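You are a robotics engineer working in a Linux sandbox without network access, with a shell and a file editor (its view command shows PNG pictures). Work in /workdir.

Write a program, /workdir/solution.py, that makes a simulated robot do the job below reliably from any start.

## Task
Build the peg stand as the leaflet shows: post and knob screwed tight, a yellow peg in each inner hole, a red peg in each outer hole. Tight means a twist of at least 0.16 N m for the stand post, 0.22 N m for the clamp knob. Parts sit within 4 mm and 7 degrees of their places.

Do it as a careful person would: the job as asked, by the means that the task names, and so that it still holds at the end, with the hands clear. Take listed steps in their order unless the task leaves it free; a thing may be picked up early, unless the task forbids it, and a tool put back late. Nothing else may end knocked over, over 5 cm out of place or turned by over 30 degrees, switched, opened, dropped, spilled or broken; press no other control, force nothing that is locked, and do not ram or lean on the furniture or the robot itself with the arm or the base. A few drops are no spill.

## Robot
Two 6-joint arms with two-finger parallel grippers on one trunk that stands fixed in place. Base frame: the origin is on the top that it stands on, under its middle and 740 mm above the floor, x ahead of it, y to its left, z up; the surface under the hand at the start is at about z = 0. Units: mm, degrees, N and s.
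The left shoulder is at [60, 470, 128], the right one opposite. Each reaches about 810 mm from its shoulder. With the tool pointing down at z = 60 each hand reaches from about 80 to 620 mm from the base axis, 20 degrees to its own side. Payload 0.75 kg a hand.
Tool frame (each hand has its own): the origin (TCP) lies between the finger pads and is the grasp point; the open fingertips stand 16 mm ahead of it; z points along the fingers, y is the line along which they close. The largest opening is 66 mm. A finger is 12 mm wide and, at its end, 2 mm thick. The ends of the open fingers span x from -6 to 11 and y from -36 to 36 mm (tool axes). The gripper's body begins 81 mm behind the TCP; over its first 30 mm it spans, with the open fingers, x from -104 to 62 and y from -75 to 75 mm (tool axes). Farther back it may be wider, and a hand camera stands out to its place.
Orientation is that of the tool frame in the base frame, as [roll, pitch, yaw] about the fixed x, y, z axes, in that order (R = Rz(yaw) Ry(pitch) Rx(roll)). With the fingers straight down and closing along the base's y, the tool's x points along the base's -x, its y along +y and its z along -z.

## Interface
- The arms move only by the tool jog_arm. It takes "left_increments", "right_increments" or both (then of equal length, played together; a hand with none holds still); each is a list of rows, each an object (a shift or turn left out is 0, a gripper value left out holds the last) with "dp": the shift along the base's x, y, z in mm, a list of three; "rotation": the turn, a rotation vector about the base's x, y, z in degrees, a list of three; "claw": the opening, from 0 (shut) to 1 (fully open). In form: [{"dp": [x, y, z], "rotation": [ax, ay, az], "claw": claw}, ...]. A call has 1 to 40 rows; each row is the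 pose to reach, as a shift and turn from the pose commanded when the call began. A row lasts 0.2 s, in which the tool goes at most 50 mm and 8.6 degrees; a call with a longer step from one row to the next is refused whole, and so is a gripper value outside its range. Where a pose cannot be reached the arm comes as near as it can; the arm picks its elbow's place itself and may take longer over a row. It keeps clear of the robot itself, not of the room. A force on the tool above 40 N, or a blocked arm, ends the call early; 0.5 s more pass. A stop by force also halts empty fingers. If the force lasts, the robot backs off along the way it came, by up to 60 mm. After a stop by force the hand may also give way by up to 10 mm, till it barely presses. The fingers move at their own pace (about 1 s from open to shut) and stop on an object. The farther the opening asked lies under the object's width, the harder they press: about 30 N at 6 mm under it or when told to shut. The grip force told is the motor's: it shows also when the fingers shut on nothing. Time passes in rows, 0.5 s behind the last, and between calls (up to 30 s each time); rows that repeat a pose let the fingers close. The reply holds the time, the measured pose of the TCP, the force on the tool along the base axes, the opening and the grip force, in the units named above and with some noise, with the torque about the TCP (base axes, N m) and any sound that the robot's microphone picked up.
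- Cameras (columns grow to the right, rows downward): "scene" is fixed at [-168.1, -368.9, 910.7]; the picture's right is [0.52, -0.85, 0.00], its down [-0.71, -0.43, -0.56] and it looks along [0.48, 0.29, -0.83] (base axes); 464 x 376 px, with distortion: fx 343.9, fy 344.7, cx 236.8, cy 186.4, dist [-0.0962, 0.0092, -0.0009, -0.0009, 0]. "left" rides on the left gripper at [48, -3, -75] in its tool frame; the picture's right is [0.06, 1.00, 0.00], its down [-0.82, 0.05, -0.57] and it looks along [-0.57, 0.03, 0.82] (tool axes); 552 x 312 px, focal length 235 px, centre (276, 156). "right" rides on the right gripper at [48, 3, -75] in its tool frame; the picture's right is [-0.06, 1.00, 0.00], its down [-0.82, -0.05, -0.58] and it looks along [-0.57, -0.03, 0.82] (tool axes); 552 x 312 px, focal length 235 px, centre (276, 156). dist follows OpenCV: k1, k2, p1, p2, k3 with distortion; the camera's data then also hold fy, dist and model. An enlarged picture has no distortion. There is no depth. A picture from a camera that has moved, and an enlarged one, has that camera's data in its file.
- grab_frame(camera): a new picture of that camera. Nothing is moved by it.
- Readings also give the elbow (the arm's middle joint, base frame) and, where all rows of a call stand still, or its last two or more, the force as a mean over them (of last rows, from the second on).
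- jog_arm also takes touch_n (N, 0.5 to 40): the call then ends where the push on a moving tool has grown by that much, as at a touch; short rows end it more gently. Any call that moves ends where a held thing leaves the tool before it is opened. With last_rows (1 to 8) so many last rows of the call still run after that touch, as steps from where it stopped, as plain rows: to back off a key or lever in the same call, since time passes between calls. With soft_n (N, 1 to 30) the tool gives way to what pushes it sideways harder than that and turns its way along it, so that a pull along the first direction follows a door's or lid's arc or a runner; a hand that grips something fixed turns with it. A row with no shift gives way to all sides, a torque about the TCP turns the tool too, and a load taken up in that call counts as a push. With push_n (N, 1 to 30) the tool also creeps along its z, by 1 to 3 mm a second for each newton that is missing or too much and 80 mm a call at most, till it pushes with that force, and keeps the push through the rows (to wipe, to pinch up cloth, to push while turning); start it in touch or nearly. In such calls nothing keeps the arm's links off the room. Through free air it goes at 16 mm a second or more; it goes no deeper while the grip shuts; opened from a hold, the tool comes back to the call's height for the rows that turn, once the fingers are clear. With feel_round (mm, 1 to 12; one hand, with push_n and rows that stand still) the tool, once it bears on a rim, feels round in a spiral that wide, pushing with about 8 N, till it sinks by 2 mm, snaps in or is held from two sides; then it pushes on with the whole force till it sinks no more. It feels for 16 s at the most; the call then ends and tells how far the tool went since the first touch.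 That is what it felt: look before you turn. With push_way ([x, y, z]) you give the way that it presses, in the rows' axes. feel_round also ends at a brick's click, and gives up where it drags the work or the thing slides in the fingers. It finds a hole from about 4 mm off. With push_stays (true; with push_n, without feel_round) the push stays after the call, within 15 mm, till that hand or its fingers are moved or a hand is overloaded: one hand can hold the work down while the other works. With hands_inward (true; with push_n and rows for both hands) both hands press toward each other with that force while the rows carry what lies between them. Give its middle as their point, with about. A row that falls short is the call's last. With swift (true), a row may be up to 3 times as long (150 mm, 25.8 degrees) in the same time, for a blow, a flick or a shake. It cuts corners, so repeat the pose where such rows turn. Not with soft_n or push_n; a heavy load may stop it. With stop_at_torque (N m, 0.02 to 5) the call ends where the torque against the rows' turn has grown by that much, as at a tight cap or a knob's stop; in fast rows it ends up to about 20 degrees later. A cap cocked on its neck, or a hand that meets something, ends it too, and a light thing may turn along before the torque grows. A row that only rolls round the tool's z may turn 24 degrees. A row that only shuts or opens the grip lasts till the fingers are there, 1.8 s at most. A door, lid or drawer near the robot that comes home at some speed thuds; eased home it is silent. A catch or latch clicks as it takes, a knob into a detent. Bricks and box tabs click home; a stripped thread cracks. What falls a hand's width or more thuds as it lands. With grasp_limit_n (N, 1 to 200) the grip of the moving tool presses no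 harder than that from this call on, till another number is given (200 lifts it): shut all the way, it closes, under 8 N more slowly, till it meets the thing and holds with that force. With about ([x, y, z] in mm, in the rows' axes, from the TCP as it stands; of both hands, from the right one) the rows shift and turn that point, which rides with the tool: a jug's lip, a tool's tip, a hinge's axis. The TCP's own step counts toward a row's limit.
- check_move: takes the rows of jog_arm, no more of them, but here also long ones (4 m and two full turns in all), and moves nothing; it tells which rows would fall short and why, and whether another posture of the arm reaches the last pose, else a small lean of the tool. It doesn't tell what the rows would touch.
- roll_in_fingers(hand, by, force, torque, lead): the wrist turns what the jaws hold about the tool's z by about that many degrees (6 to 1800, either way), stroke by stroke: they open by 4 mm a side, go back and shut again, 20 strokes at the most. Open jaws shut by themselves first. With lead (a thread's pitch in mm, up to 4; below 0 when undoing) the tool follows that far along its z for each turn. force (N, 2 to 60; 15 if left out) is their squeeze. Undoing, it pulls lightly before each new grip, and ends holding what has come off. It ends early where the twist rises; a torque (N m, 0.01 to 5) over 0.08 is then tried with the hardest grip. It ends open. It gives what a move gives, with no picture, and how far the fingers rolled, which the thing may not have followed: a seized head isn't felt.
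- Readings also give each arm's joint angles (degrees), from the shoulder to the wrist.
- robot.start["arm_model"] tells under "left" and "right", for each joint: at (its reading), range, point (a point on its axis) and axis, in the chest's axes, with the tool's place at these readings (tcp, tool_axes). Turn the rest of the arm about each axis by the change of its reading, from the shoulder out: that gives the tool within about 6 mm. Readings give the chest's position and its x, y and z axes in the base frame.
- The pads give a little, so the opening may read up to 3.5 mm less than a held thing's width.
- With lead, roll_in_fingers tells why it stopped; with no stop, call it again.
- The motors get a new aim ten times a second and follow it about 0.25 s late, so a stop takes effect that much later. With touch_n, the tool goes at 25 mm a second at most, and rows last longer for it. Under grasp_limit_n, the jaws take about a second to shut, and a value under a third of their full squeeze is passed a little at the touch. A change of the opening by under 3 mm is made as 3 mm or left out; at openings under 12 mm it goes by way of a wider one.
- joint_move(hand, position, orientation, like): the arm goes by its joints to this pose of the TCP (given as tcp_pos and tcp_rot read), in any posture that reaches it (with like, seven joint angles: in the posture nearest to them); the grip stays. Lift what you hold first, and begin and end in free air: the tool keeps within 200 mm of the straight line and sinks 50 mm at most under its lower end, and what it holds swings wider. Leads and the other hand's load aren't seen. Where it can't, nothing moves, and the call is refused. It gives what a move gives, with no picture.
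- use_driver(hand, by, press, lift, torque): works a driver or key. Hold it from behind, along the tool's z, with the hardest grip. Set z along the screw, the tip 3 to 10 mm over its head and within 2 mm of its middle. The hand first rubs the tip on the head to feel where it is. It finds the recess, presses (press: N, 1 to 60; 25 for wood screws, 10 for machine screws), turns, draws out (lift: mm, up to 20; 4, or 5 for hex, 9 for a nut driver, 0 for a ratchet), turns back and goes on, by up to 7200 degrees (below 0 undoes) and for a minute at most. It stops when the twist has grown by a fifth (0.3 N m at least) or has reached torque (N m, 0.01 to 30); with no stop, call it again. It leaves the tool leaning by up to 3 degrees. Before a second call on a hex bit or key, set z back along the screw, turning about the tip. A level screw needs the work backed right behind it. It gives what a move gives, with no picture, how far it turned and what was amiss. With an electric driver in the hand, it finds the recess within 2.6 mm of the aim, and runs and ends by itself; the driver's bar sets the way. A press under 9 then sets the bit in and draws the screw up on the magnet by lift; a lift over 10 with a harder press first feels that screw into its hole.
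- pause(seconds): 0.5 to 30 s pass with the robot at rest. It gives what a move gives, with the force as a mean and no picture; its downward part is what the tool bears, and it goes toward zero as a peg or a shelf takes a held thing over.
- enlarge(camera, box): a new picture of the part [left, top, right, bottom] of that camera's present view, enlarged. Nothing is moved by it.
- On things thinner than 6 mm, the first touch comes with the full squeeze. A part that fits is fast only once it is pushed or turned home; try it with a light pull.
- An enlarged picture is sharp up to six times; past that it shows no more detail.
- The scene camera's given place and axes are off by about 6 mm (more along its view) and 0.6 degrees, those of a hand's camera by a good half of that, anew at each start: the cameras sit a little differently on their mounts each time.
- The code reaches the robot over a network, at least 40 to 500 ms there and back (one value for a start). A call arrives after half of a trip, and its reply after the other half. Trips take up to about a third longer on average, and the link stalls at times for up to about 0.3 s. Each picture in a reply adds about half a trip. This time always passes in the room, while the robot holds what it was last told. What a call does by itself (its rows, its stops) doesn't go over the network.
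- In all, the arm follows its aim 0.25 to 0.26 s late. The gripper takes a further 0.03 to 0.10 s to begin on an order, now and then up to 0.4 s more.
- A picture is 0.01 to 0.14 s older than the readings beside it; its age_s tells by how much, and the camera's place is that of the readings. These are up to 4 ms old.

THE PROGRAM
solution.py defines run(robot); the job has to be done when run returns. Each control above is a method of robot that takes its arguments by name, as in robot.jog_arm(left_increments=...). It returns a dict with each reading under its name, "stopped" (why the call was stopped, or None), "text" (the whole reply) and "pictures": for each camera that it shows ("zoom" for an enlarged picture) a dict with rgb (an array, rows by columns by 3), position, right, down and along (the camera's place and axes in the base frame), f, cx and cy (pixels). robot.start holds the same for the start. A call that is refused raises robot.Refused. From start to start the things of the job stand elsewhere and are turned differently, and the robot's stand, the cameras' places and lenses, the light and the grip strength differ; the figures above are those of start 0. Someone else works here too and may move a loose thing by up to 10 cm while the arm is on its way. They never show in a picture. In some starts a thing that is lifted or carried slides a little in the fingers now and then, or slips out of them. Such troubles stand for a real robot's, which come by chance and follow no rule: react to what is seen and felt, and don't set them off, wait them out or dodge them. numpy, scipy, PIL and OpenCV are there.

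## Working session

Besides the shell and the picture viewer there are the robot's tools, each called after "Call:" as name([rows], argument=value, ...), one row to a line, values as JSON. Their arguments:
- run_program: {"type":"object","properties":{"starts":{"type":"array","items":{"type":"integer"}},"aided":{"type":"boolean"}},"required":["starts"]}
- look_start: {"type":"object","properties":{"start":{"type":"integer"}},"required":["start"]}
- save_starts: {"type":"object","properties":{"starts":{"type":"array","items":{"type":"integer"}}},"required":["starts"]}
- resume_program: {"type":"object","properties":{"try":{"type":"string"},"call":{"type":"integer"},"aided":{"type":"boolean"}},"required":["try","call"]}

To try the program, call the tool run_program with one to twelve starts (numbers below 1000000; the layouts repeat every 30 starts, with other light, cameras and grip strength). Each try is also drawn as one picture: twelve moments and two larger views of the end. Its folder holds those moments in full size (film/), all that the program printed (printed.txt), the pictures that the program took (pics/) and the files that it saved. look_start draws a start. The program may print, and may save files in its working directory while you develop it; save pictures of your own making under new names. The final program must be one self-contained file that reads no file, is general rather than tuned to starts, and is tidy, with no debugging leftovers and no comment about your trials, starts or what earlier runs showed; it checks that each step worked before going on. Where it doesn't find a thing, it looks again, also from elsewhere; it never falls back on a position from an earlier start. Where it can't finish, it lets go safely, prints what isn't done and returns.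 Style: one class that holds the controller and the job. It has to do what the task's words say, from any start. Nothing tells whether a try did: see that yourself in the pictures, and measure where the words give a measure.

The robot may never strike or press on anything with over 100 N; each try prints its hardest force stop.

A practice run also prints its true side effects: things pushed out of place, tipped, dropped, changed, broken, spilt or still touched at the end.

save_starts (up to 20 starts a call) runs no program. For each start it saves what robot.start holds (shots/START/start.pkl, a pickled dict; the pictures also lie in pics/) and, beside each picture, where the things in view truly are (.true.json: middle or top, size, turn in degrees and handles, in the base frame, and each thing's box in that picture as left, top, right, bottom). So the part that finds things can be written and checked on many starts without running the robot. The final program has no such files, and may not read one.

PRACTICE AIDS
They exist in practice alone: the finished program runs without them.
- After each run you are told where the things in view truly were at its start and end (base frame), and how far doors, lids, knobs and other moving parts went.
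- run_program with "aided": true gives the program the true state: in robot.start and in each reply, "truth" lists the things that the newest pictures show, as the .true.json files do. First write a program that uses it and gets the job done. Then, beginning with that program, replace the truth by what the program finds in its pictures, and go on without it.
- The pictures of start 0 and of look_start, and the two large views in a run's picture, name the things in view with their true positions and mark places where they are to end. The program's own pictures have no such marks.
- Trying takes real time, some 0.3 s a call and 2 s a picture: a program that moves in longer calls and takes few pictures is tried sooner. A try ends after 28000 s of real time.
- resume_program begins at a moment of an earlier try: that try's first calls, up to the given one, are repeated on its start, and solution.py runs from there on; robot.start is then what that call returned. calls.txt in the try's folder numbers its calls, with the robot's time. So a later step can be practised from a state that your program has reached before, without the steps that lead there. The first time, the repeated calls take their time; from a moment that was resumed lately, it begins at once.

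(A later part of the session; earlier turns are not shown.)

Call:
run_program(starts=[77,82,65,67,69,74,79,81,83,86,87,89], aided=true)

```text
start 77: the program ran to its end; ended at 1248 s after 741 calls; force stops 0; side effects: none; picture: runs/040_start77/film.png
truly, at the start (base frame, mm): weighted foot middle [234.0, 51.0, 28.0], turned -115.0 degrees; arm hub middle [536.0, -79.0, 23.0], turned -173.0 degrees; peg arm middle [220.0, 234.0, 10.0], turned -8.0 degrees; yellow hanging peg middle [233.0, -118.0, 46.0], turned -91.0 degrees; red hanging peg middle [232.0, -218.0, 46.0], turned -91.0 degrees; peg arm middle [479.0, 355.0, 15.0], turned -98.0 degrees; yellow hanging peg middle [298.0, -168.0, 46.0], turned -91.0 degrees; red hanging peg middle [233.0, -168.0, 46.0], turned -91.0 degrees; peg arm middle [304.0, 395.0, 25.0], turned -97.0 degrees; yellow hanging peg middle [297.0, -268.0, 46.0], turned -91.0 degrees; red hanging peg middle [298.0, -118.0, 46.0], turned -91.0 degrees; peg arm middle [408.0, 322.0, 27.0], turned -91.0 degrees; yellow hanging peg middle [232.0, -268.0, 46.0], turned -91.0 degrees; red hanging peg middle [297.0, -218.0, 46.0], turned -91.0 degrees; stand post middle [412.0, -67.0, 22.0], turned -45.0 degrees; clamp knob middle [412.0, -199.0, 18.0], turned -91.0 degrees
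truly, at the end (base frame, mm): weighted foot middle [238.0, -3.0, 28.0], turned -111.0 degrees; arm hub middle [238.0, -3.0, 251.0], turned -145.0 degrees; peg arm middle [172.0, -47.0, 252.0], turned -146.0 degrees; yellow hanging peg middle [281.0, -64.0, 243.0], turned -56.0 degrees; red hanging peg middle [234.0, -223.0, 46.0], turned -91.0 degrees; peg arm middle [302.0, 42.0, 252.0], turned 34.0 degrees; yellow hanging peg middle [175.0, -45.0, 242.0], turned -146.0 degrees; red hanging peg middle [235.0, -173.0, 46.0], turned -91.0 degrees; peg arm middle [283.0, -68.0, 252.0], turned -55.0 degrees; yellow hanging peg middle [194.0, 58.0, 242.0], turned -56.0 degrees; red hanging peg middle [300.0, -123.0, 46.0], turned -91.0 degrees; peg arm middle [192.0, 61.0, 252.0], turned 126.0 degrees; stand post middle [238.0, -3.0, 157.0], turned -152.0 degrees; clamp knob middle [238.0, -3.0, 278.0], turned -174.0 degrees; yellow t-shirt middle [336.0, 646.0, 32.0], its own corners (two of the hem, then the upper outer ends) [[332.0, 725.0, 1.0], [339.0, 653.0, 1.0], [237.0, 598.0, 1.0], [413.0, 700.0, 1.0]], the middle of its top edge [312.0, 562.0, 5.0], 20% lying open; peg stand board middle [357.0, 66.0, 27.0], turned -91.0 degrees
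Trying again: the left hand cannot follow its path.
Trying again: the left hand cannot follow its path.
Trying again: the left hand cannot follow its path.
Trying again: the left hand cannot follow its path.
Trying again: the left hand cannot follow its path.
Trying again: the right hand cannot follow its path.
stopped

start 82: the program ran to its end; ended at 1217 s after 656 calls; force stops 0; side effects: none; picture: runs/040_start82/film.png
truly, at the start (base frame, mm): weighted foot middle [216.0, -28.0, 28.0], turned -19.0 degrees; arm hub middle [380.0, 47.0, 25.0], turned 150.0 degrees; peg arm middle [324.0, 130.0, 15.0], turned 16.0 degrees; yellow hanging peg middle [282.0, -188.0, 46.0], turned -86.0 degrees; red hanging peg middle [288.0, -288.0, 46.0], turned -86.0 degrees; peg arm middle [247.0, 313.0, 10.0], turned -8.0 degrees; yellow hanging peg middle [350.0, -234.0, 46.0], turned -86.0 degrees; red hanging peg middle [285.0, -238.0, 46.0], turned -86.0 degrees; peg arm middle [364.0, 259.0, 27.0], turned -86.0 degrees; yellow hanging peg middle [356.0, -334.0, 46.0], turned -86.0 degrees; red hanging peg middle [347.0, -184.0, 46.0], turned -86.0 degrees; peg arm middle [424.0, 263.0, 27.0], turned -86.0 degrees; yellow hanging peg middle [291.0, -338.0, 46.0], turned -86.0 degrees; red hanging peg middle [353.0, -284.0, 46.0], turned -86.0 degrees; stand post middle [547.0, -56.0, 19.0], turned -17.0 degrees; clamp knob middle [466.0, -257.0, 18.0], turned -86.0 degrees
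truly, at the end (base frame, mm): weighted foot middle [305.0, -61.0, 28.0], turned -20.0 degrees; arm hub middle [304.0, -61.0, 251.0], turned -153.0 degrees; peg arm middle [267.0, 8.0, 252.0], turned 120.0 degrees; yellow hanging peg middle [339.0, -128.0, 243.0], turned -63.0 degrees; red hanging peg middle [291.0, -289.0, 46.0], turned -87.0 degrees; peg arm middle [340.0, -131.0, 252.0], turned -62.0 degrees; red hanging peg middle [288.0, -239.0, 46.0], turned -87.0 degrees; peg arm middle [234.0, -97.0, 252.0], turned -153.0 degrees; yellow hanging peg middle [268.0, 4.0, 242.0], turned -63.0 degrees; red hanging peg middle [350.0, -185.0, 46.0], turned -87.0 degrees; peg arm middle [375.0, -26.0, 252.0], turned 27.0 degrees; yellow hanging peg middle [372.0, -27.0, 245.0], turned 29.0 degrees; stand post middle [305.0, -61.0, 157.0], turned -108.0 degrees; clamp knob middle [305.0, -61.0, 278.0], turned -176.0 degrees; yellow t-shirt middle [332.0, 572.0, 32.0], its own corners (two of the hem, then the upper outer ends) [[323.0, 651.0, 1.0], [335.0, 579.0, 1.0], [237.0, 517.0, 1.0], [406.0, 632.0, 1.0]], the middle of its top edge [315.0, 487.0, 5.0], 20% lying open; peg stand board middle [393.0, 8.0, 27.0], turned -87.0 degrees
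Trying again: the right hand cannot follow its path.
Trying again: the left hand cannot follow its path.
Trying again: the right hand cannot follow its path.
Trying again: the right hand cannot follow its path.
Trying again: the right hand cannot follow its path.
Trying again: the right hand cannot follow its path.
stopped

start 65: the program ran to its end; ended at 1619 s after 855 calls; force stops 0; side effects: none; picture: runs/040_start65/film.png
truly, at the start (base frame, mm): weighted foot middle [276.0, 23.0, 28.0], turned 44.0 degrees; arm hub middle [468.0, 104.0, 25.0], turned -177.0 degrees; peg arm middle [231.0, 179.0, 15.0], turned -7.0 degrees; yellow hanging peg middle [180.0, -150.0, 46.0], turned -94.0 degrees; red hanging peg middle [172.0, -249.0, 46.0], turned -94.0 degrees; peg arm middle [187.0, 269.0, 22.0], turned 26.0 degrees; yellow hanging peg middle [241.0, -204.0, 46.0], turned -94.0 degrees; red hanging peg middle [176.0, -199.0, 46.0], turned -94.0 degrees; peg arm middle [304.0, 378.0, 15.0], turned 175.0 degrees; yellow hanging peg middle [234.0, -304.0, 46.0], turned -94.0 degrees; red hanging peg middle [244.0, -154.0, 46.0], turned -94.0 degrees; peg arm middle [422.0, 319.0, 22.0], turned -117.0 degrees; yellow hanging peg middle [169.0, -299.0, 46.0], turned -94.0 degrees; red hanging peg middle [237.0, -254.0, 46.0], turned -94.0 degrees; stand post middle [434.0, -86.0, 21.0], turned -90.0 degrees; clamp knob middle [353.0, -242.0, 18.0], turned -94.0 degrees
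truly, at the end (base frame, mm): weighted foot middle [219.0, -20.0, 28.0], turned 42.0 degrees; arm hub middle [219.0, -20.0, 251.0], turned -157.0 degrees; peg arm middle [250.0, -93.0, 252.0], turned -66.0 degrees; yellow hanging peg middle [249.0, -89.0, 244.0], turned -66.0 degrees; red hanging peg middle [336.0, 31.0, 243.0], turned -155.0 degrees; peg arm middle [291.0, 11.0, 252.0], turned 24.0 degrees; yellow hanging peg middle [288.0, 9.0, 243.0], turned -156.0 degrees; red hanging peg middle [105.0, -75.0, 242.0], turned -151.0 degrees; peg arm middle [188.0, 52.0, 251.0], turned 114.0 degrees; yellow hanging peg middle [189.0, 48.0, 242.0], turned -68.0 degrees; red hanging peg middle [168.0, 96.0, 241.0], turned -67.0 degrees; peg arm middle [148.0, -54.0, 251.0], turned -154.0 degrees; yellow hanging peg middle [151.0, -52.0, 242.0], turned 28.0 degrees; red hanging peg middle [270.0, -136.0, 243.0], turned -66.0 degrees; stand post middle [219.0, -20.0, 157.0], turned -112.0 degrees; clamp knob middle [219.0, -20.0, 278.0], turned 49.0 degrees
The peg stand is built.

start 67: the program ran to its end; ended at 1553 s after 863 calls; force stops 0; side effects: none; picture: runs/040_start67/film.png
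truly, at the start (base frame, mm): weighted foot middle [271.0, 61.0, 28.0], turned 42.0 degrees; arm hub middle [532.0, -161.0, 25.0], turned 110.0 degrees; peg arm middle [238.0, 334.0, 27.0], turned -91.0 degrees; yellow hanging peg middle [250.0, -141.0, 46.0], turned -90.0 degrees; red hanging peg middle [250.0, -241.0, 46.0], turned -90.0 degrees; peg arm middle [300.0, 301.0, 27.0], turned -90.0 degrees; yellow hanging peg middle [315.0, -191.0, 46.0], turned -90.0 degrees; red hanging peg middle [250.0, -191.0, 46.0], turned -90.0 degrees; peg arm middle [360.0, 301.0, 27.0], turned -90.0 degrees; yellow hanging peg middle [315.0, -291.0, 46.0], turned -90.0 degrees; red hanging peg middle [315.0, -141.0, 46.0], turned -90.0 degrees; peg arm middle [447.0, 334.0, 22.0], turned 90.0 degrees; yellow hanging peg middle [250.0, -291.0, 46.0], turned -90.0 degrees; red hanging peg middle [315.0, -241.0, 46.0], turned -90.0 degrees; stand post middle [447.0, -100.0, 22.0], turned -176.0 degrees; clamp knob middle [385.0, -229.0, 18.0], turned 123.0 degrees
truly, at the end (base frame, mm): weighted foot middle [276.0, -43.0, 28.0], turned 39.0 degrees; arm hub middle [276.0, -43.0, 251.0], turned 36.0 degrees; peg arm middle [340.0, 3.0, 252.0], turned 36.0 degrees; yellow hanging peg middle [321.0, -103.0, 242.0], turned -55.0 degrees; red hanging peg middle [202.0, 60.0, 241.0], turned 126.0 degrees; peg arm middle [230.0, 21.0, 252.0], turned 126.0 degrees; yellow hanging peg middle [232.0, 18.0, 243.0], turned -56.0 degrees; red hanging peg middle [352.0, -144.0, 241.0], turned -54.0 degrees; peg arm middle [211.0, -88.0, 251.0], turned -145.0 degrees; yellow hanging peg middle [337.0, 2.0, 243.0], turned -144.0 degrees; red hanging peg middle [172.0, -115.0,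 241.0], turned -146.0 degrees; peg arm middle [323.0, -106.0, 251.0], turned -53.0 degrees; yellow hanging peg middle [215.0, -85.0, 242.0], turned -143.0 degrees; red hanging peg middle [379.0, 32.0, 242.0], turned -143.0 degrees; stand post middle [276.0, -43.0, 157.0], turned 143.0 degrees; clamp knob middle [276.0, -43.0, 278.0], turned 16.0 degrees
Trying again: the right hand cannot follow its path.
Trying again: the right hand cannot follow its path.
Trying again: the right hand cannot follow its path.
Trying again: the right hand cannot follow its path.
Not done: yellow 3 not pressed home

start 69: the program ran to its end; ended at 1180 s after 625 calls; force stops 0; side effects: none; picture: runs/040_start69/film.png
truly, at the start (base frame, mm): weighted foot middle [306.0, -56.0, 28.0], turned -1.0 degrees; arm hub middle [525.0, -144.0, 25.0], turned 125.0 degrees; peg arm middle [259.0, 335.0, 10.0], turned -25.0 degrees; yellow hanging peg middle [235.0, -182.0, 46.0], turned -97.0 degrees; red hanging peg middle [223.0, -281.0, 46.0], turned -97.0 degrees; peg arm middle [343.0, 189.0, 25.0], turned -105.0 degrees; yellow hanging peg middle [294.0, -239.0, 46.0], turned -97.0 degrees; red hanging peg middle [229.0, -231.0, 46.0], turned -97.0 degrees; peg arm middle [548.0, 243.0, 15.0], turned -95.0 degrees; yellow hanging peg middle [282.0, -338.0, 46.0], turned -97.0 degrees; red hanging peg middle [299.0, -189.0, 46.0], turned -97.0 degrees; peg arm middle [482.0, 309.0, 25.0], turned -125.0 degrees; yellow hanging peg middle [218.0, -331.0, 46.0], turned -97.0 degrees; red hanging peg middle [288.0, -288.0, 46.0], turned -97.0 degrees; stand post middle [429.0, -144.0, 22.0], turned -166.0 degrees; clamp knob middle [404.0, -282.0,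 18.0], turned -97.0 degrees
truly, at the end (base frame, mm): weighted foot middle [283.0, -47.0, 28.0], turned -9.0 degrees; arm hub middle [283.0, -47.0, 251.0], turned 127.0 degrees; peg arm middle [331.0, -110.0, 252.0], turned -53.0 degrees; yellow hanging peg middle [235.0, -188.0, 46.0], turned -97.0 degrees; red hanging peg middle [223.0, -287.0, 46.0], turned -97.0 degrees; peg arm middle [220.0, -94.0, 252.0], turned -144.0 degrees; red hanging peg middle [229.0, -238.0, 46.0], turned -97.0 degrees; peg arm middle [235.0, 15.0, 252.0], turned 129.0 degrees; yellow hanging peg middle [237.0, 11.0, 242.0], turned -54.0 degrees; peg arm middle [346.0, 0.0, 252.0], turned 37.0 degrees; yellow hanging peg middle [217.0, -337.0, 46.0], turned -97.0 degrees; red hanging peg middle [288.0, -295.0, 46.0], turned -97.0 degrees; stand post middle [283.0, -47.0, 157.0], turned -154.0 degrees; clamp knob middle [283.0, -47.0, 278.0], turned -173.0 degrees; yellow t-shirt middle [429.0, 556.0, 32.0], its own corners (two of the hem, then the upper outer ends) [[435.0, 635.0, 1.0], [434.0, 562.0, 1.0], [325.0, 520.0, 1.0], [512.0, 600.0, 1.0]], the middle of its top edge [395.0, 476.0, 5.0], 20% lying open; peg stand board middle [376.0, -14.0, 27.0], turned -97.0 degrees
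Trying again: the left hand cannot follow its path.
Trying again: the arm 4 is not where it was.
Trying again: the left arm was stopped on its way.
Trying again: the right hand cannot follow its path.
Trying again: the left hand cannot follow its path.
Trying again: the right hand cannot follow its path.
stopped

start 74: the program ran to its end; ended at 1473 s after 820 calls; force stops 0; side effects: none; picture: runs/040_start74/film.png
truly, at the start (base frame, mm): weighted foot middle [303.0, -57.0, 28.0], turned -98.0 degrees; arm hub middle [479.0, 8.0, 25.0], turned -74.0 degrees; peg arm middle [289.0, 261.0, 27.0], turned -97.0 degrees; yellow hanging peg middle [245.0, -178.0, 46.0], turned -97.0 degrees; red hanging peg middle [233.0, -277.0, 46.0], turned -97.0 degrees; peg arm middle [349.0, 254.0, 27.0], turned -97.0 degrees; yellow hanging peg middle [304.0, -236.0, 46.0], turned -97.0 degrees; red hanging peg middle [239.0, -228.0, 46.0], turned -97.0 degrees; peg arm middle [313.0, 71.0, 15.0], turned -7.0 degrees; yellow hanging peg middle [291.0, -335.0, 46.0], turned -97.0 degrees; red hanging peg middle [310.0, -186.0, 46.0], turned -97.0 degrees; peg arm middle [514.0, 301.0, 25.0], turned -145.0 degrees; yellow hanging peg middle [227.0, -327.0, 46.0], turned -97.0 degrees; red hanging peg middle [298.0, -285.0, 46.0], turned -97.0 degrees; stand post middle [502.0, -102.0, 21.0], turned -77.0 degrees; clamp knob middle [414.0, -280.0, 18.0], turned -97.0 degrees
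truly, at the end (base frame, mm): weighted foot middle [288.0, -34.0, 28.0], turned -106.0 degrees; arm hub middle [288.0, -34.0, 251.0], turned -66.0 degrees; peg arm middle [217.0, -69.0, 251.0], turned -153.0 degrees; yellow hanging peg middle [221.0, -67.0, 243.0], turned -153.0 degrees; red hanging peg middle [174.0, -91.0, 241.0], turned 26.0 degrees; peg arm middle [317.0, -107.0, 251.0], turned -68.0 degrees; yellow hanging peg middle [357.0, -4.0, 244.0], turned -159.0 degrees; red hanging peg middle [234.0, 82.0, 242.0], turned -63.0 degrees; peg arm middle [360.0, -3.0, 252.0], turned 24.0 degrees; yellow hanging peg middle [256.0, 35.0, 244.0], turned -66.0 degrees; red hanging peg middle [336.0, -152.0, 241.0], turned -70.0 degrees; peg arm middle [254.0, 37.0, 251.0], turned 115.0 degrees; yellow hanging peg middle [317.0, -104.0, 243.0], turned 111.0 degrees; red hanging peg middle [404.0, 16.0, 241.0], turned -155.0 degrees; stand post middle [288.0, -34.0, 157.0], turned -135.0 degrees; clamp knob middle [288.0, -34.0, 278.0], turned 149.0 degrees
Trying again: the right hand cannot follow its path.
Trying again: the left hand cannot follow its path.
Trying again: the right hand cannot follow its path.
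Trying again: the left hand cannot follow its path.
Not done: red 2 not pressed home

start 79: the program ran to its end; ended at 704 s after 392 calls; force stops 1, the hardest at 49 N; side effects: none; picture: runs/040_start79/film.png
truly, at the start (base frame, mm): weighted foot middle [215.0, 37.0, 28.0], turned -29.0 degrees; arm hub middle [424.0, -34.0, 25.0], turned -92.0 degrees; peg arm middle [202.0, 340.0, 11.0], turned 100.0 degrees; yellow hanging peg middle [193.0, -152.0, 46.0], turned -98.0 degrees; red hanging peg middle [180.0, -251.0, 46.0], turned -98.0 degrees; peg arm middle [245.0, 184.0, 23.0], turned 168.0 degrees; yellow hanging peg middle [251.0, -210.0, 46.0], turned -98.0 degrees; red hanging peg middle [187.0, -202.0, 46.0], turned -98.0 degrees; peg arm middle [361.0, 271.0, 27.0], turned -98.0 degrees; yellow hanging peg middle [238.0, -310.0, 46.0], turned -98.0 degrees; red hanging peg middle [258.0, -161.0, 46.0], turned -98.0 degrees; peg arm middle [485.0, 292.0, 15.0], turned 63.0 degrees; yellow hanging peg middle [174.0, -301.0, 46.0], turned -98.0 degrees; red hanging peg middle [245.0, -260.0, 46.0], turned -98.0 degrees; stand post middle [386.0, -141.0, 22.0], turned -139.0 degrees; clamp knob middle [382.0, -257.0, 18.0], turned -44.0 degrees
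truly, at the end (base frame, mm): weighted foot middle [246.0, 74.0, 28.0], turned -20.0 degrees; arm hub middle [246.0, 74.0, 252.0], turned -74.0 degrees; peg arm middle [321.0, 95.0, 251.0], turned 16.0 degrees; yellow hanging peg middle [196.0, -147.0, 46.0], turned -98.0 degrees; red hanging peg middle [182.0, -246.0, 46.0], turned -98.0 degrees; peg arm middle [170.0, 52.0, 252.0], turned -164.0 degrees; yellow hanging peg middle [254.0, -205.0, 46.0], turned -98.0 degrees; red hanging peg middle [189.0, -196.0, 46.0], turned -98.0 degrees; peg arm middle [266.0, -2.0, 248.0], turned -74.0 degrees; yellow hanging peg middle [240.0, -304.0, 46.0], turned -98.0 degrees; red hanging peg middle [260.0, -156.0, 46.0], turned -98.0 degrees; peg arm middle [488.0, 297.0, 15.0], turned 63.0 degrees; yellow hanging peg middle [176.0, -295.0, 46.0], turned -98.0 degrees; red hanging peg middle [247.0, -255.0, 46.0], turned -98.0 degrees; stand post middle [246.0, 74.0, 157.0], turned -163.0 degrees; clamp knob middle [384.0, -252.0, 18.0], turned -44.0 degrees
Trying again: the right hand cannot follow its path.
Trying again: the arm 3 is not where it was.
Trying again: the arm 4 lies otherwise in the hand than planned.
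Trying again: the arm 4 lies otherwise than planned.
Trying again: the arm 3 is not where it was.
Trying again: the left arm was stopped on its way.
stopped

start 81: the program ran to its end; ended at 1211 s after 703 calls; force stops 0; side effects: none; picture: runs/040_start81/film.png
truly, at the start (base frame, mm): weighted foot middle [252.0, 52.0, 28.0], turned 125.0 degrees; arm hub middle [546.0, -92.0, 25.0], turned 56.0 degrees; peg arm middle [217.0, 304.0, 27.0], turned -106.0 degrees; yellow hanging peg middle [279.0, -167.0, 46.0], turned -85.0 degrees; red hanging peg middle [287.0, -267.0, 46.0], turned -85.0 degrees; peg arm middle [294.0, 277.0, 27.0], turned -85.0 degrees; yellow hanging peg middle [348.0, -212.0, 46.0], turned -85.0 degrees; red hanging peg middle [283.0, -217.0, 46.0], turned -85.0 degrees; peg arm middle [354.0, 281.0, 27.0], turned -85.0 degrees; yellow hanging peg middle [356.0, -312.0, 46.0], turned -85.0 degrees; red hanging peg middle [344.0, -162.0, 46.0], turned -85.0 degrees; peg arm middle [477.0, 337.0, 22.0], turned -143.0 degrees; yellow hanging peg middle [291.0, -317.0, 46.0], turned -85.0 degrees; red hanging peg middle [352.0, -262.0, 46.0], turned -85.0 degrees; stand post middle [437.0, -143.0, 22.0], turned 15.0 degrees; clamp knob middle [400.0, -228.0, 18.0], turned -77.0 degrees
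truly, at the end (base frame, mm): weighted foot middle [290.0, -53.0, 28.0], turned 124.0 degrees; arm hub middle [290.0, -53.0, 251.0], turned 42.0 degrees; peg arm middle [343.0, -111.0, 252.0], turned -47.0 degrees; yellow hanging peg middle [344.0, 0.0, 245.0], turned -134.0 degrees; red hanging peg middle [292.0, -279.0, 46.0], turned -85.0 degrees; peg arm middle [239.0, 6.0, 252.0], turned 130.0 degrees; yellow hanging peg middle [241.0, 3.0, 242.0], turned -53.0 degrees; red hanging peg middle [288.0, -229.0, 46.0], turned -85.0 degrees; peg arm middle [346.0, 2.0, 252.0], turned 45.0 degrees; yellow hanging peg middle [360.0, -324.0, 46.0], turned -85.0 degrees; red hanging peg middle [348.0, -174.0, 46.0], turned -85.0 degrees; peg arm middle [231.0, -105.0, 252.0], turned -139.0 degrees; yellow hanging peg middle [341.0, -109.0, 243.0], turned -46.0 degrees; red hanging peg middle [356.0, -274.0, 46.0], turned -85.0 degrees; stand post middle [290.0, -53.0, 157.0], turned 12.0 degrees; clamp knob middle [290.0, -53.0, 278.0], turned -161.0 degrees
Trying again: the right hand cannot follow its path.
Trying again: the left hand cannot follow its path.
Trying again: the right hand cannot follow its path.
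Trying again: the right hand cannot follow its path.
Trying again: the left hand cannot follow its path.
Trying again: the left hand cannot follow its path.
stopped

start 83: the program ran to its end; ended at 1520 s after 854 calls; force stops 0; side effects: none; picture: runs/040_start83/film.png
truly, at the start (base frame, mm): weighted foot middle [218.0, 70.0, 28.0], turned 92.0 degrees; arm hub middle [424.0, 2.0, 25.0], turned -33.0 degrees; peg arm middle [191.0, 341.0, 10.0], turned 17.0 degrees; yellow hanging peg middle [269.0, -158.0, 46.0], turned -87.0 degrees; red hanging peg middle [274.0, -258.0, 46.0], turned -87.0 degrees; peg arm middle [351.0, 140.0, 15.0], turned 73.0 degrees; yellow hanging peg middle [337.0, -204.0, 46.0], turned -87.0 degrees; red hanging peg middle [272.0, -208.0, 46.0], turned -87.0 degrees; peg arm middle [356.0, 289.0, 27.0], turned -87.0 degrees; yellow hanging peg middle [342.0, -304.0, 46.0], turned -87.0 degrees; red hanging peg middle [334.0, -155.0, 46.0], turned -87.0 degrees; peg arm middle [217.0, 227.0, 22.0], turned 131.0 degrees; yellow hanging peg middle [277.0, -308.0, 46.0], turned -87.0 degrees; red hanging peg middle [339.0, -254.0, 46.0], turned -87.0 degrees; stand post middle [413.0, -154.0, 22.0], turned -104.0 degrees; clamp knob middle [453.0, -229.0, 18.0], turned -87.0 degrees
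truly, at the end (base frame, mm): weighted foot middle [279.0, -40.0, 28.0], turned 89.0 degrees; arm hub middle [279.0, -40.0, 251.0], turned 17.0 degrees; peg arm middle [255.0, 35.0, 251.0], turned 108.0 degrees; yellow hanging peg middle [351.0, -16.0, 243.0], turned 16.0 degrees; red hanging peg middle [400.0, 0.0, 243.0], turned -160.0 degrees; peg arm middle [301.0, -116.0, 251.0], turned -74.0 degrees; yellow hanging peg middle [300.0, -112.0, 243.0], turned -75.0 degrees; red hanging peg middle [314.0, -162.0, 241.0], turned -76.0 degrees; peg arm middle [354.0, -16.0, 251.0], turned 18.0 degrees; yellow hanging peg middle [207.0, -62.0, 244.0], turned -164.0 degrees; red hanging peg middle [158.0, -77.0, 241.0], turned -163.0 degrees; peg arm middle [204.0, -63.0, 252.0], turned -163.0 degrees; yellow hanging peg middle [257.0, 32.0, 243.0], turned -74.0 degrees; red hanging peg middle [241.0, 81.0, 243.0], turned -72.0 degrees; stand post middle [279.0, -40.0, 157.0], turned -141.0 degrees; clamp knob middle [279.0, -40.0, 278.0], turned -172.0 degrees
Trying again: the right hand cannot follow its path.
Trying again: the left hand cannot follow its path.
Trying again: the right hand cannot follow its path.
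Trying again: the right hand cannot follow its path.
Trying again: the left hand cannot follow its path.
Not done: red 4 not pressed home

start 86: the program ran to its end; ended at 1444 s after 768 calls; force stops 0; side effects: none; picture: runs/040_start86/film.png
truly, at the start (base frame, mm): weighted foot middle [198.0, 65.0, 28.0], turned 85.0 degrees; arm hub middle [434.0, 27.0, 25.0], turned 169.0 degrees; peg arm middle [218.0, 241.0, 27.0], turned 75.0 degrees; yellow hanging peg middle [231.0, -192.0, 46.0], turned -92.0 degrees; red hanging peg middle [228.0, -292.0, 46.0], turned -92.0 degrees; peg arm middle [328.0, 79.0, 15.0], turned 90.0 degrees; yellow hanging peg middle [294.0, -244.0, 46.0], turned -92.0 degrees; red hanging peg middle [229.0, -242.0, 46.0], turned -92.0 degrees; peg arm middle [314.0, 305.0, 26.0], turned -127.0 degrees; yellow hanging peg middle [292.0, -344.0, 46.0], turned -92.0 degrees; red hanging peg middle [296.0, -194.0, 46.0], turned -92.0 degrees; peg arm middle [486.0, 192.0, 23.0], turned -147.0 degrees; yellow hanging peg middle [227.0, -342.0, 46.0], turned -92.0 degrees; red hanging peg middle [293.0, -294.0, 46.0], turned -92.0 degrees; stand post middle [439.0, -127.0, 22.0], turned 171.0 degrees; clamp knob middle [369.0, -266.0, 18.0], turned 2.0 degrees
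truly, at the end (base frame, mm): weighted foot middle [266.0, -33.0, 28.0], turned 90.0 degrees; arm hub middle [267.0, -32.0, 251.0], turned 115.0 degrees; peg arm middle [339.0, -2.0, 252.0], turned 23.0 degrees; yellow hanging peg middle [298.0, -100.0, 244.0], turned -66.0 degrees; red hanging peg middle [230.0, -300.0, 46.0], turned -92.0 degrees; peg arm middle [233.0, 39.0, 252.0], turned 115.0 degrees; yellow hanging peg middle [199.0, -64.0, 243.0], turned -154.0 degrees; red hanging peg middle [213.0, 83.0, 241.0], turned -64.0 degrees; peg arm middle [300.0, -104.0, 252.0], turned -65.0 degrees; yellow hanging peg middle [235.0, 36.0, 244.0], turned -65.0 degrees; red hanging peg middle [298.0, -202.0, 46.0], turned -92.0 degrees; peg arm middle [195.0, -66.0, 252.0], turned -155.0 degrees; yellow hanging peg middle [336.0, -3.0, 246.0], turned 22.0 degrees; red hanging peg middle [384.0, 17.0, 243.0], turned -155.0 degrees; stand post middle [266.0, -33.0, 157.0], turned -54.0 degrees; clamp knob middle [266.0, -33.0, 278.0], turned -138.0 degrees
Trying again: the knob lies otherwise than planned.
Trying again: the right hand cannot follow its path.
Trying again: the right hand cannot follow its path.
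Trying again: the right hand cannot follow its path.
Trying again: the right hand cannot follow its path.
Trying again: the left hand cannot follow its path.
stopped

start 87: the program ran to its end; ended at 1114 s after 660 calls; force stops 0; side effects: none; picture: runs/040_start87/film.png
truly, at the start (base frame, mm): weighted foot middle [264.0, 29.0, 28.0], turned -72.0 degrees; arm hub middle [475.0, -24.0, 25.0], turned -86.0 degrees; peg arm middle [256.0, 283.0, 23.0], turned 87.0 degrees; yellow hanging peg middle [221.0, -202.0, 46.0], turned -97.0 degrees; red hanging peg middle [209.0, -301.0, 46.0], turned -97.0 degrees; peg arm middle [327.0, 230.0, 27.0], turned -97.0 degrees; yellow hanging peg middle [280.0, -260.0, 46.0], turned -97.0 degrees; red hanging peg middle [215.0, -252.0, 46.0], turned -97.0 degrees; peg arm middle [386.0, 222.0, 27.0], turned -97.0 degrees; yellow hanging peg middle [267.0, -359.0, 46.0], turned -97.0 degrees; red hanging peg middle [286.0, -210.0, 46.0], turned -97.0 degrees; peg arm middle [481.0, 297.0, 22.0], turned -86.0 degrees; yellow hanging peg middle [203.0, -351.0, 46.0], turned -97.0 degrees; red hanging peg middle [273.0, -310.0, 46.0], turned -97.0 degrees; stand post middle [464.0, -158.0, 21.0], turned 85.0 degrees; clamp knob middle [341.0, -287.0, 18.0], turned 12.0 degrees
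truly, at the end (base frame, mm): weighted foot middle [276.0, -41.0, 28.0], turned -88.0 degrees; arm hub middle [275.0, -41.0, 251.0], turned -73.0 degrees; peg arm middle [297.0, -117.0, 252.0], turned -74.0 degrees; yellow hanging peg middle [223.0, -210.0, 46.0], turned -97.0 degrees; red hanging peg middle [211.0, -310.0, 46.0], turned -97.0 degrees; peg arm middle [200.0, -63.0, 252.0], turned -163.0 degrees; yellow hanging peg middle [281.0, -268.0, 46.0], turned -97.0 degrees; red hanging peg middle [217.0, -260.0, 46.0], turned -97.0 degrees; peg arm middle [351.0, -19.0, 252.0], turned 16.0 degrees; yellow hanging peg middle [255.0, 31.0, 244.0], turned -72.0 degrees; red hanging peg middle [288.0, -218.0, 46.0], turned -97.0 degrees; peg arm middle [252.0, 34.0, 252.0], turned 107.0 degrees; yellow hanging peg middle [348.0, -19.0, 246.0], turned 17.0 degrees; red hanging peg middle [275.0, -318.0, 46.0], turned -97.0 degrees; stand post middle [276.0, -41.0, 157.0], turned -103.0 degrees; clamp knob middle [276.0, -41.0, 278.0], turned -110.0 degrees
Trying again: the arm 1 lies otherwise than planned.
Trying again: the arm 1 lies otherwise than planned.
Trying again: the arm 1 is not rightly between the fingers.
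Trying again: the arm 1 is not where it was.
Trying again: the right hand cannot follow its path.
Trying again: the right hand cannot follow its path.
stopped

start 89: the program ran to its end; ended at 1205 s after 726 calls; force stops 0; side effects: none; picture: runs/040_start89/film.png
truly, at the start (base frame, mm): weighted foot middle [228.0, -56.0, 28.0], turned -90.0 degrees; arm hub middle [446.0, -129.0, 25.0], turned 72.0 degrees; peg arm middle [251.0, 253.0, 27.0], turned -51.0 degrees; yellow hanging peg middle [302.0, -216.0, 46.0], turned -82.0 degrees; red hanging peg middle [315.0, -316.0, 46.0], turned -82.0 degrees; peg arm middle [350.0, 304.0, 18.0], turned 116.0 degrees; yellow hanging peg middle [373.0, -257.0, 46.0], turned -82.0 degrees; red hanging peg middle [308.0, -266.0, 46.0], turned -82.0 degrees; peg arm middle [293.0, 118.0, 15.0], turned 178.0 degrees; yellow hanging peg middle [386.0, -357.0, 46.0], turned -82.0 degrees; red hanging peg middle [366.0, -208.0, 46.0], turned -82.0 degrees; peg arm middle [483.0, 312.0, 15.0], turned 127.0 degrees; yellow hanging peg middle [322.0, -365.0, 46.0], turned -82.0 degrees; red hanging peg middle [379.0, -307.0, 46.0], turned -82.0 degrees; stand post middle [422.0, -212.0, 22.0], turned -162.0 degrees; clamp knob middle [491.0, -272.0, 18.0], turned -82.0 degrees
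truly, at the end (base frame, mm): weighted foot middle [314.0, -61.0, 28.0], turned -95.0 degrees; arm hub middle [314.0, -61.0, 251.0], turned 130.0 degrees; peg arm middle [364.0, -121.0, 252.0], turned -50.0 degrees; yellow hanging peg middle [263.0, -5.0, 245.0], turned -48.0 degrees; red hanging peg middle [324.0, -330.0, 46.0], turned -82.0 degrees; peg arm middle [260.0, -3.0, 252.0], turned 133.0 degrees; yellow hanging peg middle [258.0, -111.0, 242.0], turned -139.0 degrees; red hanging peg middle [317.0, -281.0, 46.0], turned -82.0 degrees; peg arm middle [255.0, -114.0, 252.0], turned -137.0 degrees; yellow hanging peg middle [371.0, -12.0, 244.0], turned 39.0 degrees; red hanging peg middle [411.0, 22.0, 248.0], turned -141.0 degrees; peg arm middle [374.0, -10.0, 252.0], turned 40.0 degrees; yellow hanging peg middle [362.0, -118.0, 243.0], turned -51.0 degrees; red hanging peg middle [388.0, -321.0, 46.0], turned -82.0 degrees; stand post middle [314.0, -61.0, 157.0], turned -69.0 degrees; clamp knob middle [314.0, -61.0, 278.0], turned 49.0 degrees
Trying again: the left hand cannot follow its path.
Trying again: the left hand cannot follow its path.
Trying again: the right hand cannot follow its path.
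Trying again: the right hand cannot follow its path.
Trying again: the left hand cannot follow its path.
Trying again: the left hand cannot follow its path.
stopped
```

```bash
cd /workdir; ./sm 040 | sed -E "s/the (left|right) hand cannot follow its path@follow/CF/g; s/press_home \('(.)[a-z]* (.)',\)/ph\1\2/g"; grep -h "TROUBLE.*cannot follow" runs/040*/log.txt | sed -E 's/.*path//' | sort | uniq -c
```

```text
== 040_start65: 27:slide 47:slide 66:P 121:screw 192:H 226:A 271:A 319:A 374:A 407:K 444:screw 540:slide 557:Y 588:phy1 602:Y 635:Y 670:Y 705:R 739:R 777:R 811:R 850:inspect (0,) 
== 040_start67: 27:slide 44:P 87:screw 156:H 204:A 239:A 273:A 307:A 337:K 380:screw 475:slide 494:slide 515:Y 545:Y 582:phy3 592:!!CF 594:phy3 602:!!CF 604:phy3 612:!!CF 614:phy3 622:!!CF 624:Y 663:Y 701:R 738:R 773:R 807:phr3 822:R 856:inspect (0,) 
== 040_start69: 27:slide 36:down 42:slide 61:P 94:screw 158:H 169:down 209:A 240:!!CF 242:A 285:A 297:!!the arm 4 is not where it was@lose 299:seek arm 4 303:A 316:!!the left arm was stopped on its way@swing 319:seek arm 1 321:A 352:A 382:A 415:K 450:screw 538:slide 561:Y 599:phy1 605:!!CF 607:phy1 616:!!CF 618:phy1 623:!!CF 625:phy1 
== 040_start74: 27:slide 36:down 43:slide 62:P 105:screw 165:H 199:A 238:A 270:A 308:A 342:K 375:screw 463:slide 491:Y 535:Y 569:Y 601:Y 636:R 679:R 715:phr2 720:!!CF 722:phr2 727:!!CF 729:phr2 734:!!CF 736:phr2 741:!!CF 743:R 777:R 815:inspect (0,) 
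== 040_start77: 27:slide 43:P 134:screw 195:H 225:A 263:A 297:A 330:A 362:K 423:screw 509:slide 527:slide 542:Y 575:phy1 586:!!CF 588:phy1 600:Y 633:phy4 638:!!CF 640:phy4 644:!!CF 646:phy4 650:!!CF 652:phy4 656:!!CF 658:Y 691:Y 728:phy2 739:!!CF 741:phy2 
== 040_start79: 27:slide 44:P 81:screw 142:H 179:A 236:!!CF 240:A 245:!!the arm 3 is not where it was@lose 247:seek arm 3 251:A 286:!!the arm 4 lies otherwise in the hand than planned@measure 289:A 303:!!the arm 4 lies otherwise than planned@pick 306:A 332:A 340:!!the arm 3 is not where it was@lose 342:seek arm 3 346:A 382:A 390:!!the left arm was stopped on its way@swing 392:A 
== 040_start81: 27:slide 42:P 78:screw 153:H 185:A 224:A 264:A 321:A 359:K 426:screw 526:slide 549:Y 587:phy1 593:!!CF 595:phy1 603:!!CF 605:phy1 612:!!CF 614:phy1 618:!!CF 620:Y 653:Y 689:phy3 695:!!CF 697:phy3 701:!!CF 703:phy3 
== 040_start82: 27:slide 36:down 44:slide 55:down 61:slide 77:P 112:screw 174:H 207:A 240:A 271:A 307:A 320:down 357:K 387:screw 484:slide 505:Y 543:phy1 549:!!CF 551:phy1 560:!!CF 562:phy1 567:!!CF 569:phy1 573:!!CF 575:Y 608:Y 643:phy4 648:!!CF 650:phy4 654:!!CF 656:phy4 
== 040_start83: 27:slide 36:down 43:slide 54:down 62:slide 80:P 111:screw 171:H 206:A 237:A 284:A 318:A 349:K 383:screw 470:slide 497:Y 545:Y 579:phy4 586:!!CF 588:phy4 601:Y 636:Y 673:R 707:R 747:phr4 752:!!CF 754:phr4 759:!!CF 761:phr4 765:!!CF 767:phr4 772:!!CF 774:R 810:R 850:inspect (0,) 
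== 040_start86: 27:slide 37:down 45:slide 62:P 98:screw 161:H 196:A 252:A 287:A 325:A 355:K 363:!!the knob lies otherwise than planned@pick 366:K 406:screw 496:slide 514:Y 548:Y 586:phy3 600:Y 632:phy4 639:!!CF 641:phy4 645:!!CF 647:phy4 651:!!CF 653:phy4 657:!!CF 659:Y 694:R 727:R 761:phr1 766:!!CF 768:phr1 
== 040_start87: 27:slide 37:down 43:slide 60:P 94:screw 163:H 192:A 226:A 260:A 296:A 305:!!the arm 1 lies otherwise than planned@pick 307:A 310:!!the arm 1 lies otherwise than planned@pick 312:A 320:!!the arm 1 is not rightly between the fingers@grip 323:A 326:!!the arm 1 is not where it was@lose 328:seek arm 1 331:A 343:down 380:K 416:screw 512:slide 539:slide 567:Y 600:phy1 606:!!CF 608:phy1 621:Y 653:phy4 658:!!CF 660:phy4 
== 040_start89: 27:slide 36:down 42:slide 58:P 92:screw 163:H 194:A 231:A 261:A 299:A 332:K 378:screw 463:slide 486:Y 524:phy3 530:!!CF 532:phy3 536:!!CF 538:phy3 543:!!CF 545:phy3 549:!!CF 551:Y 583:Y 618:Y 665:phy1 679:R 713:phr2 718:!!CF 720:phr2 724:!!CF 726:phr2 
      2  ['fit_part', 'insert', 'insert', 'let_go', 'glide', 'glide', 'follow']
     38  ['press_home', 'glide', 'glide', 'follow']
      9  ['press_home', 'lift_off', 'glide', 'glide', 'follow']
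```

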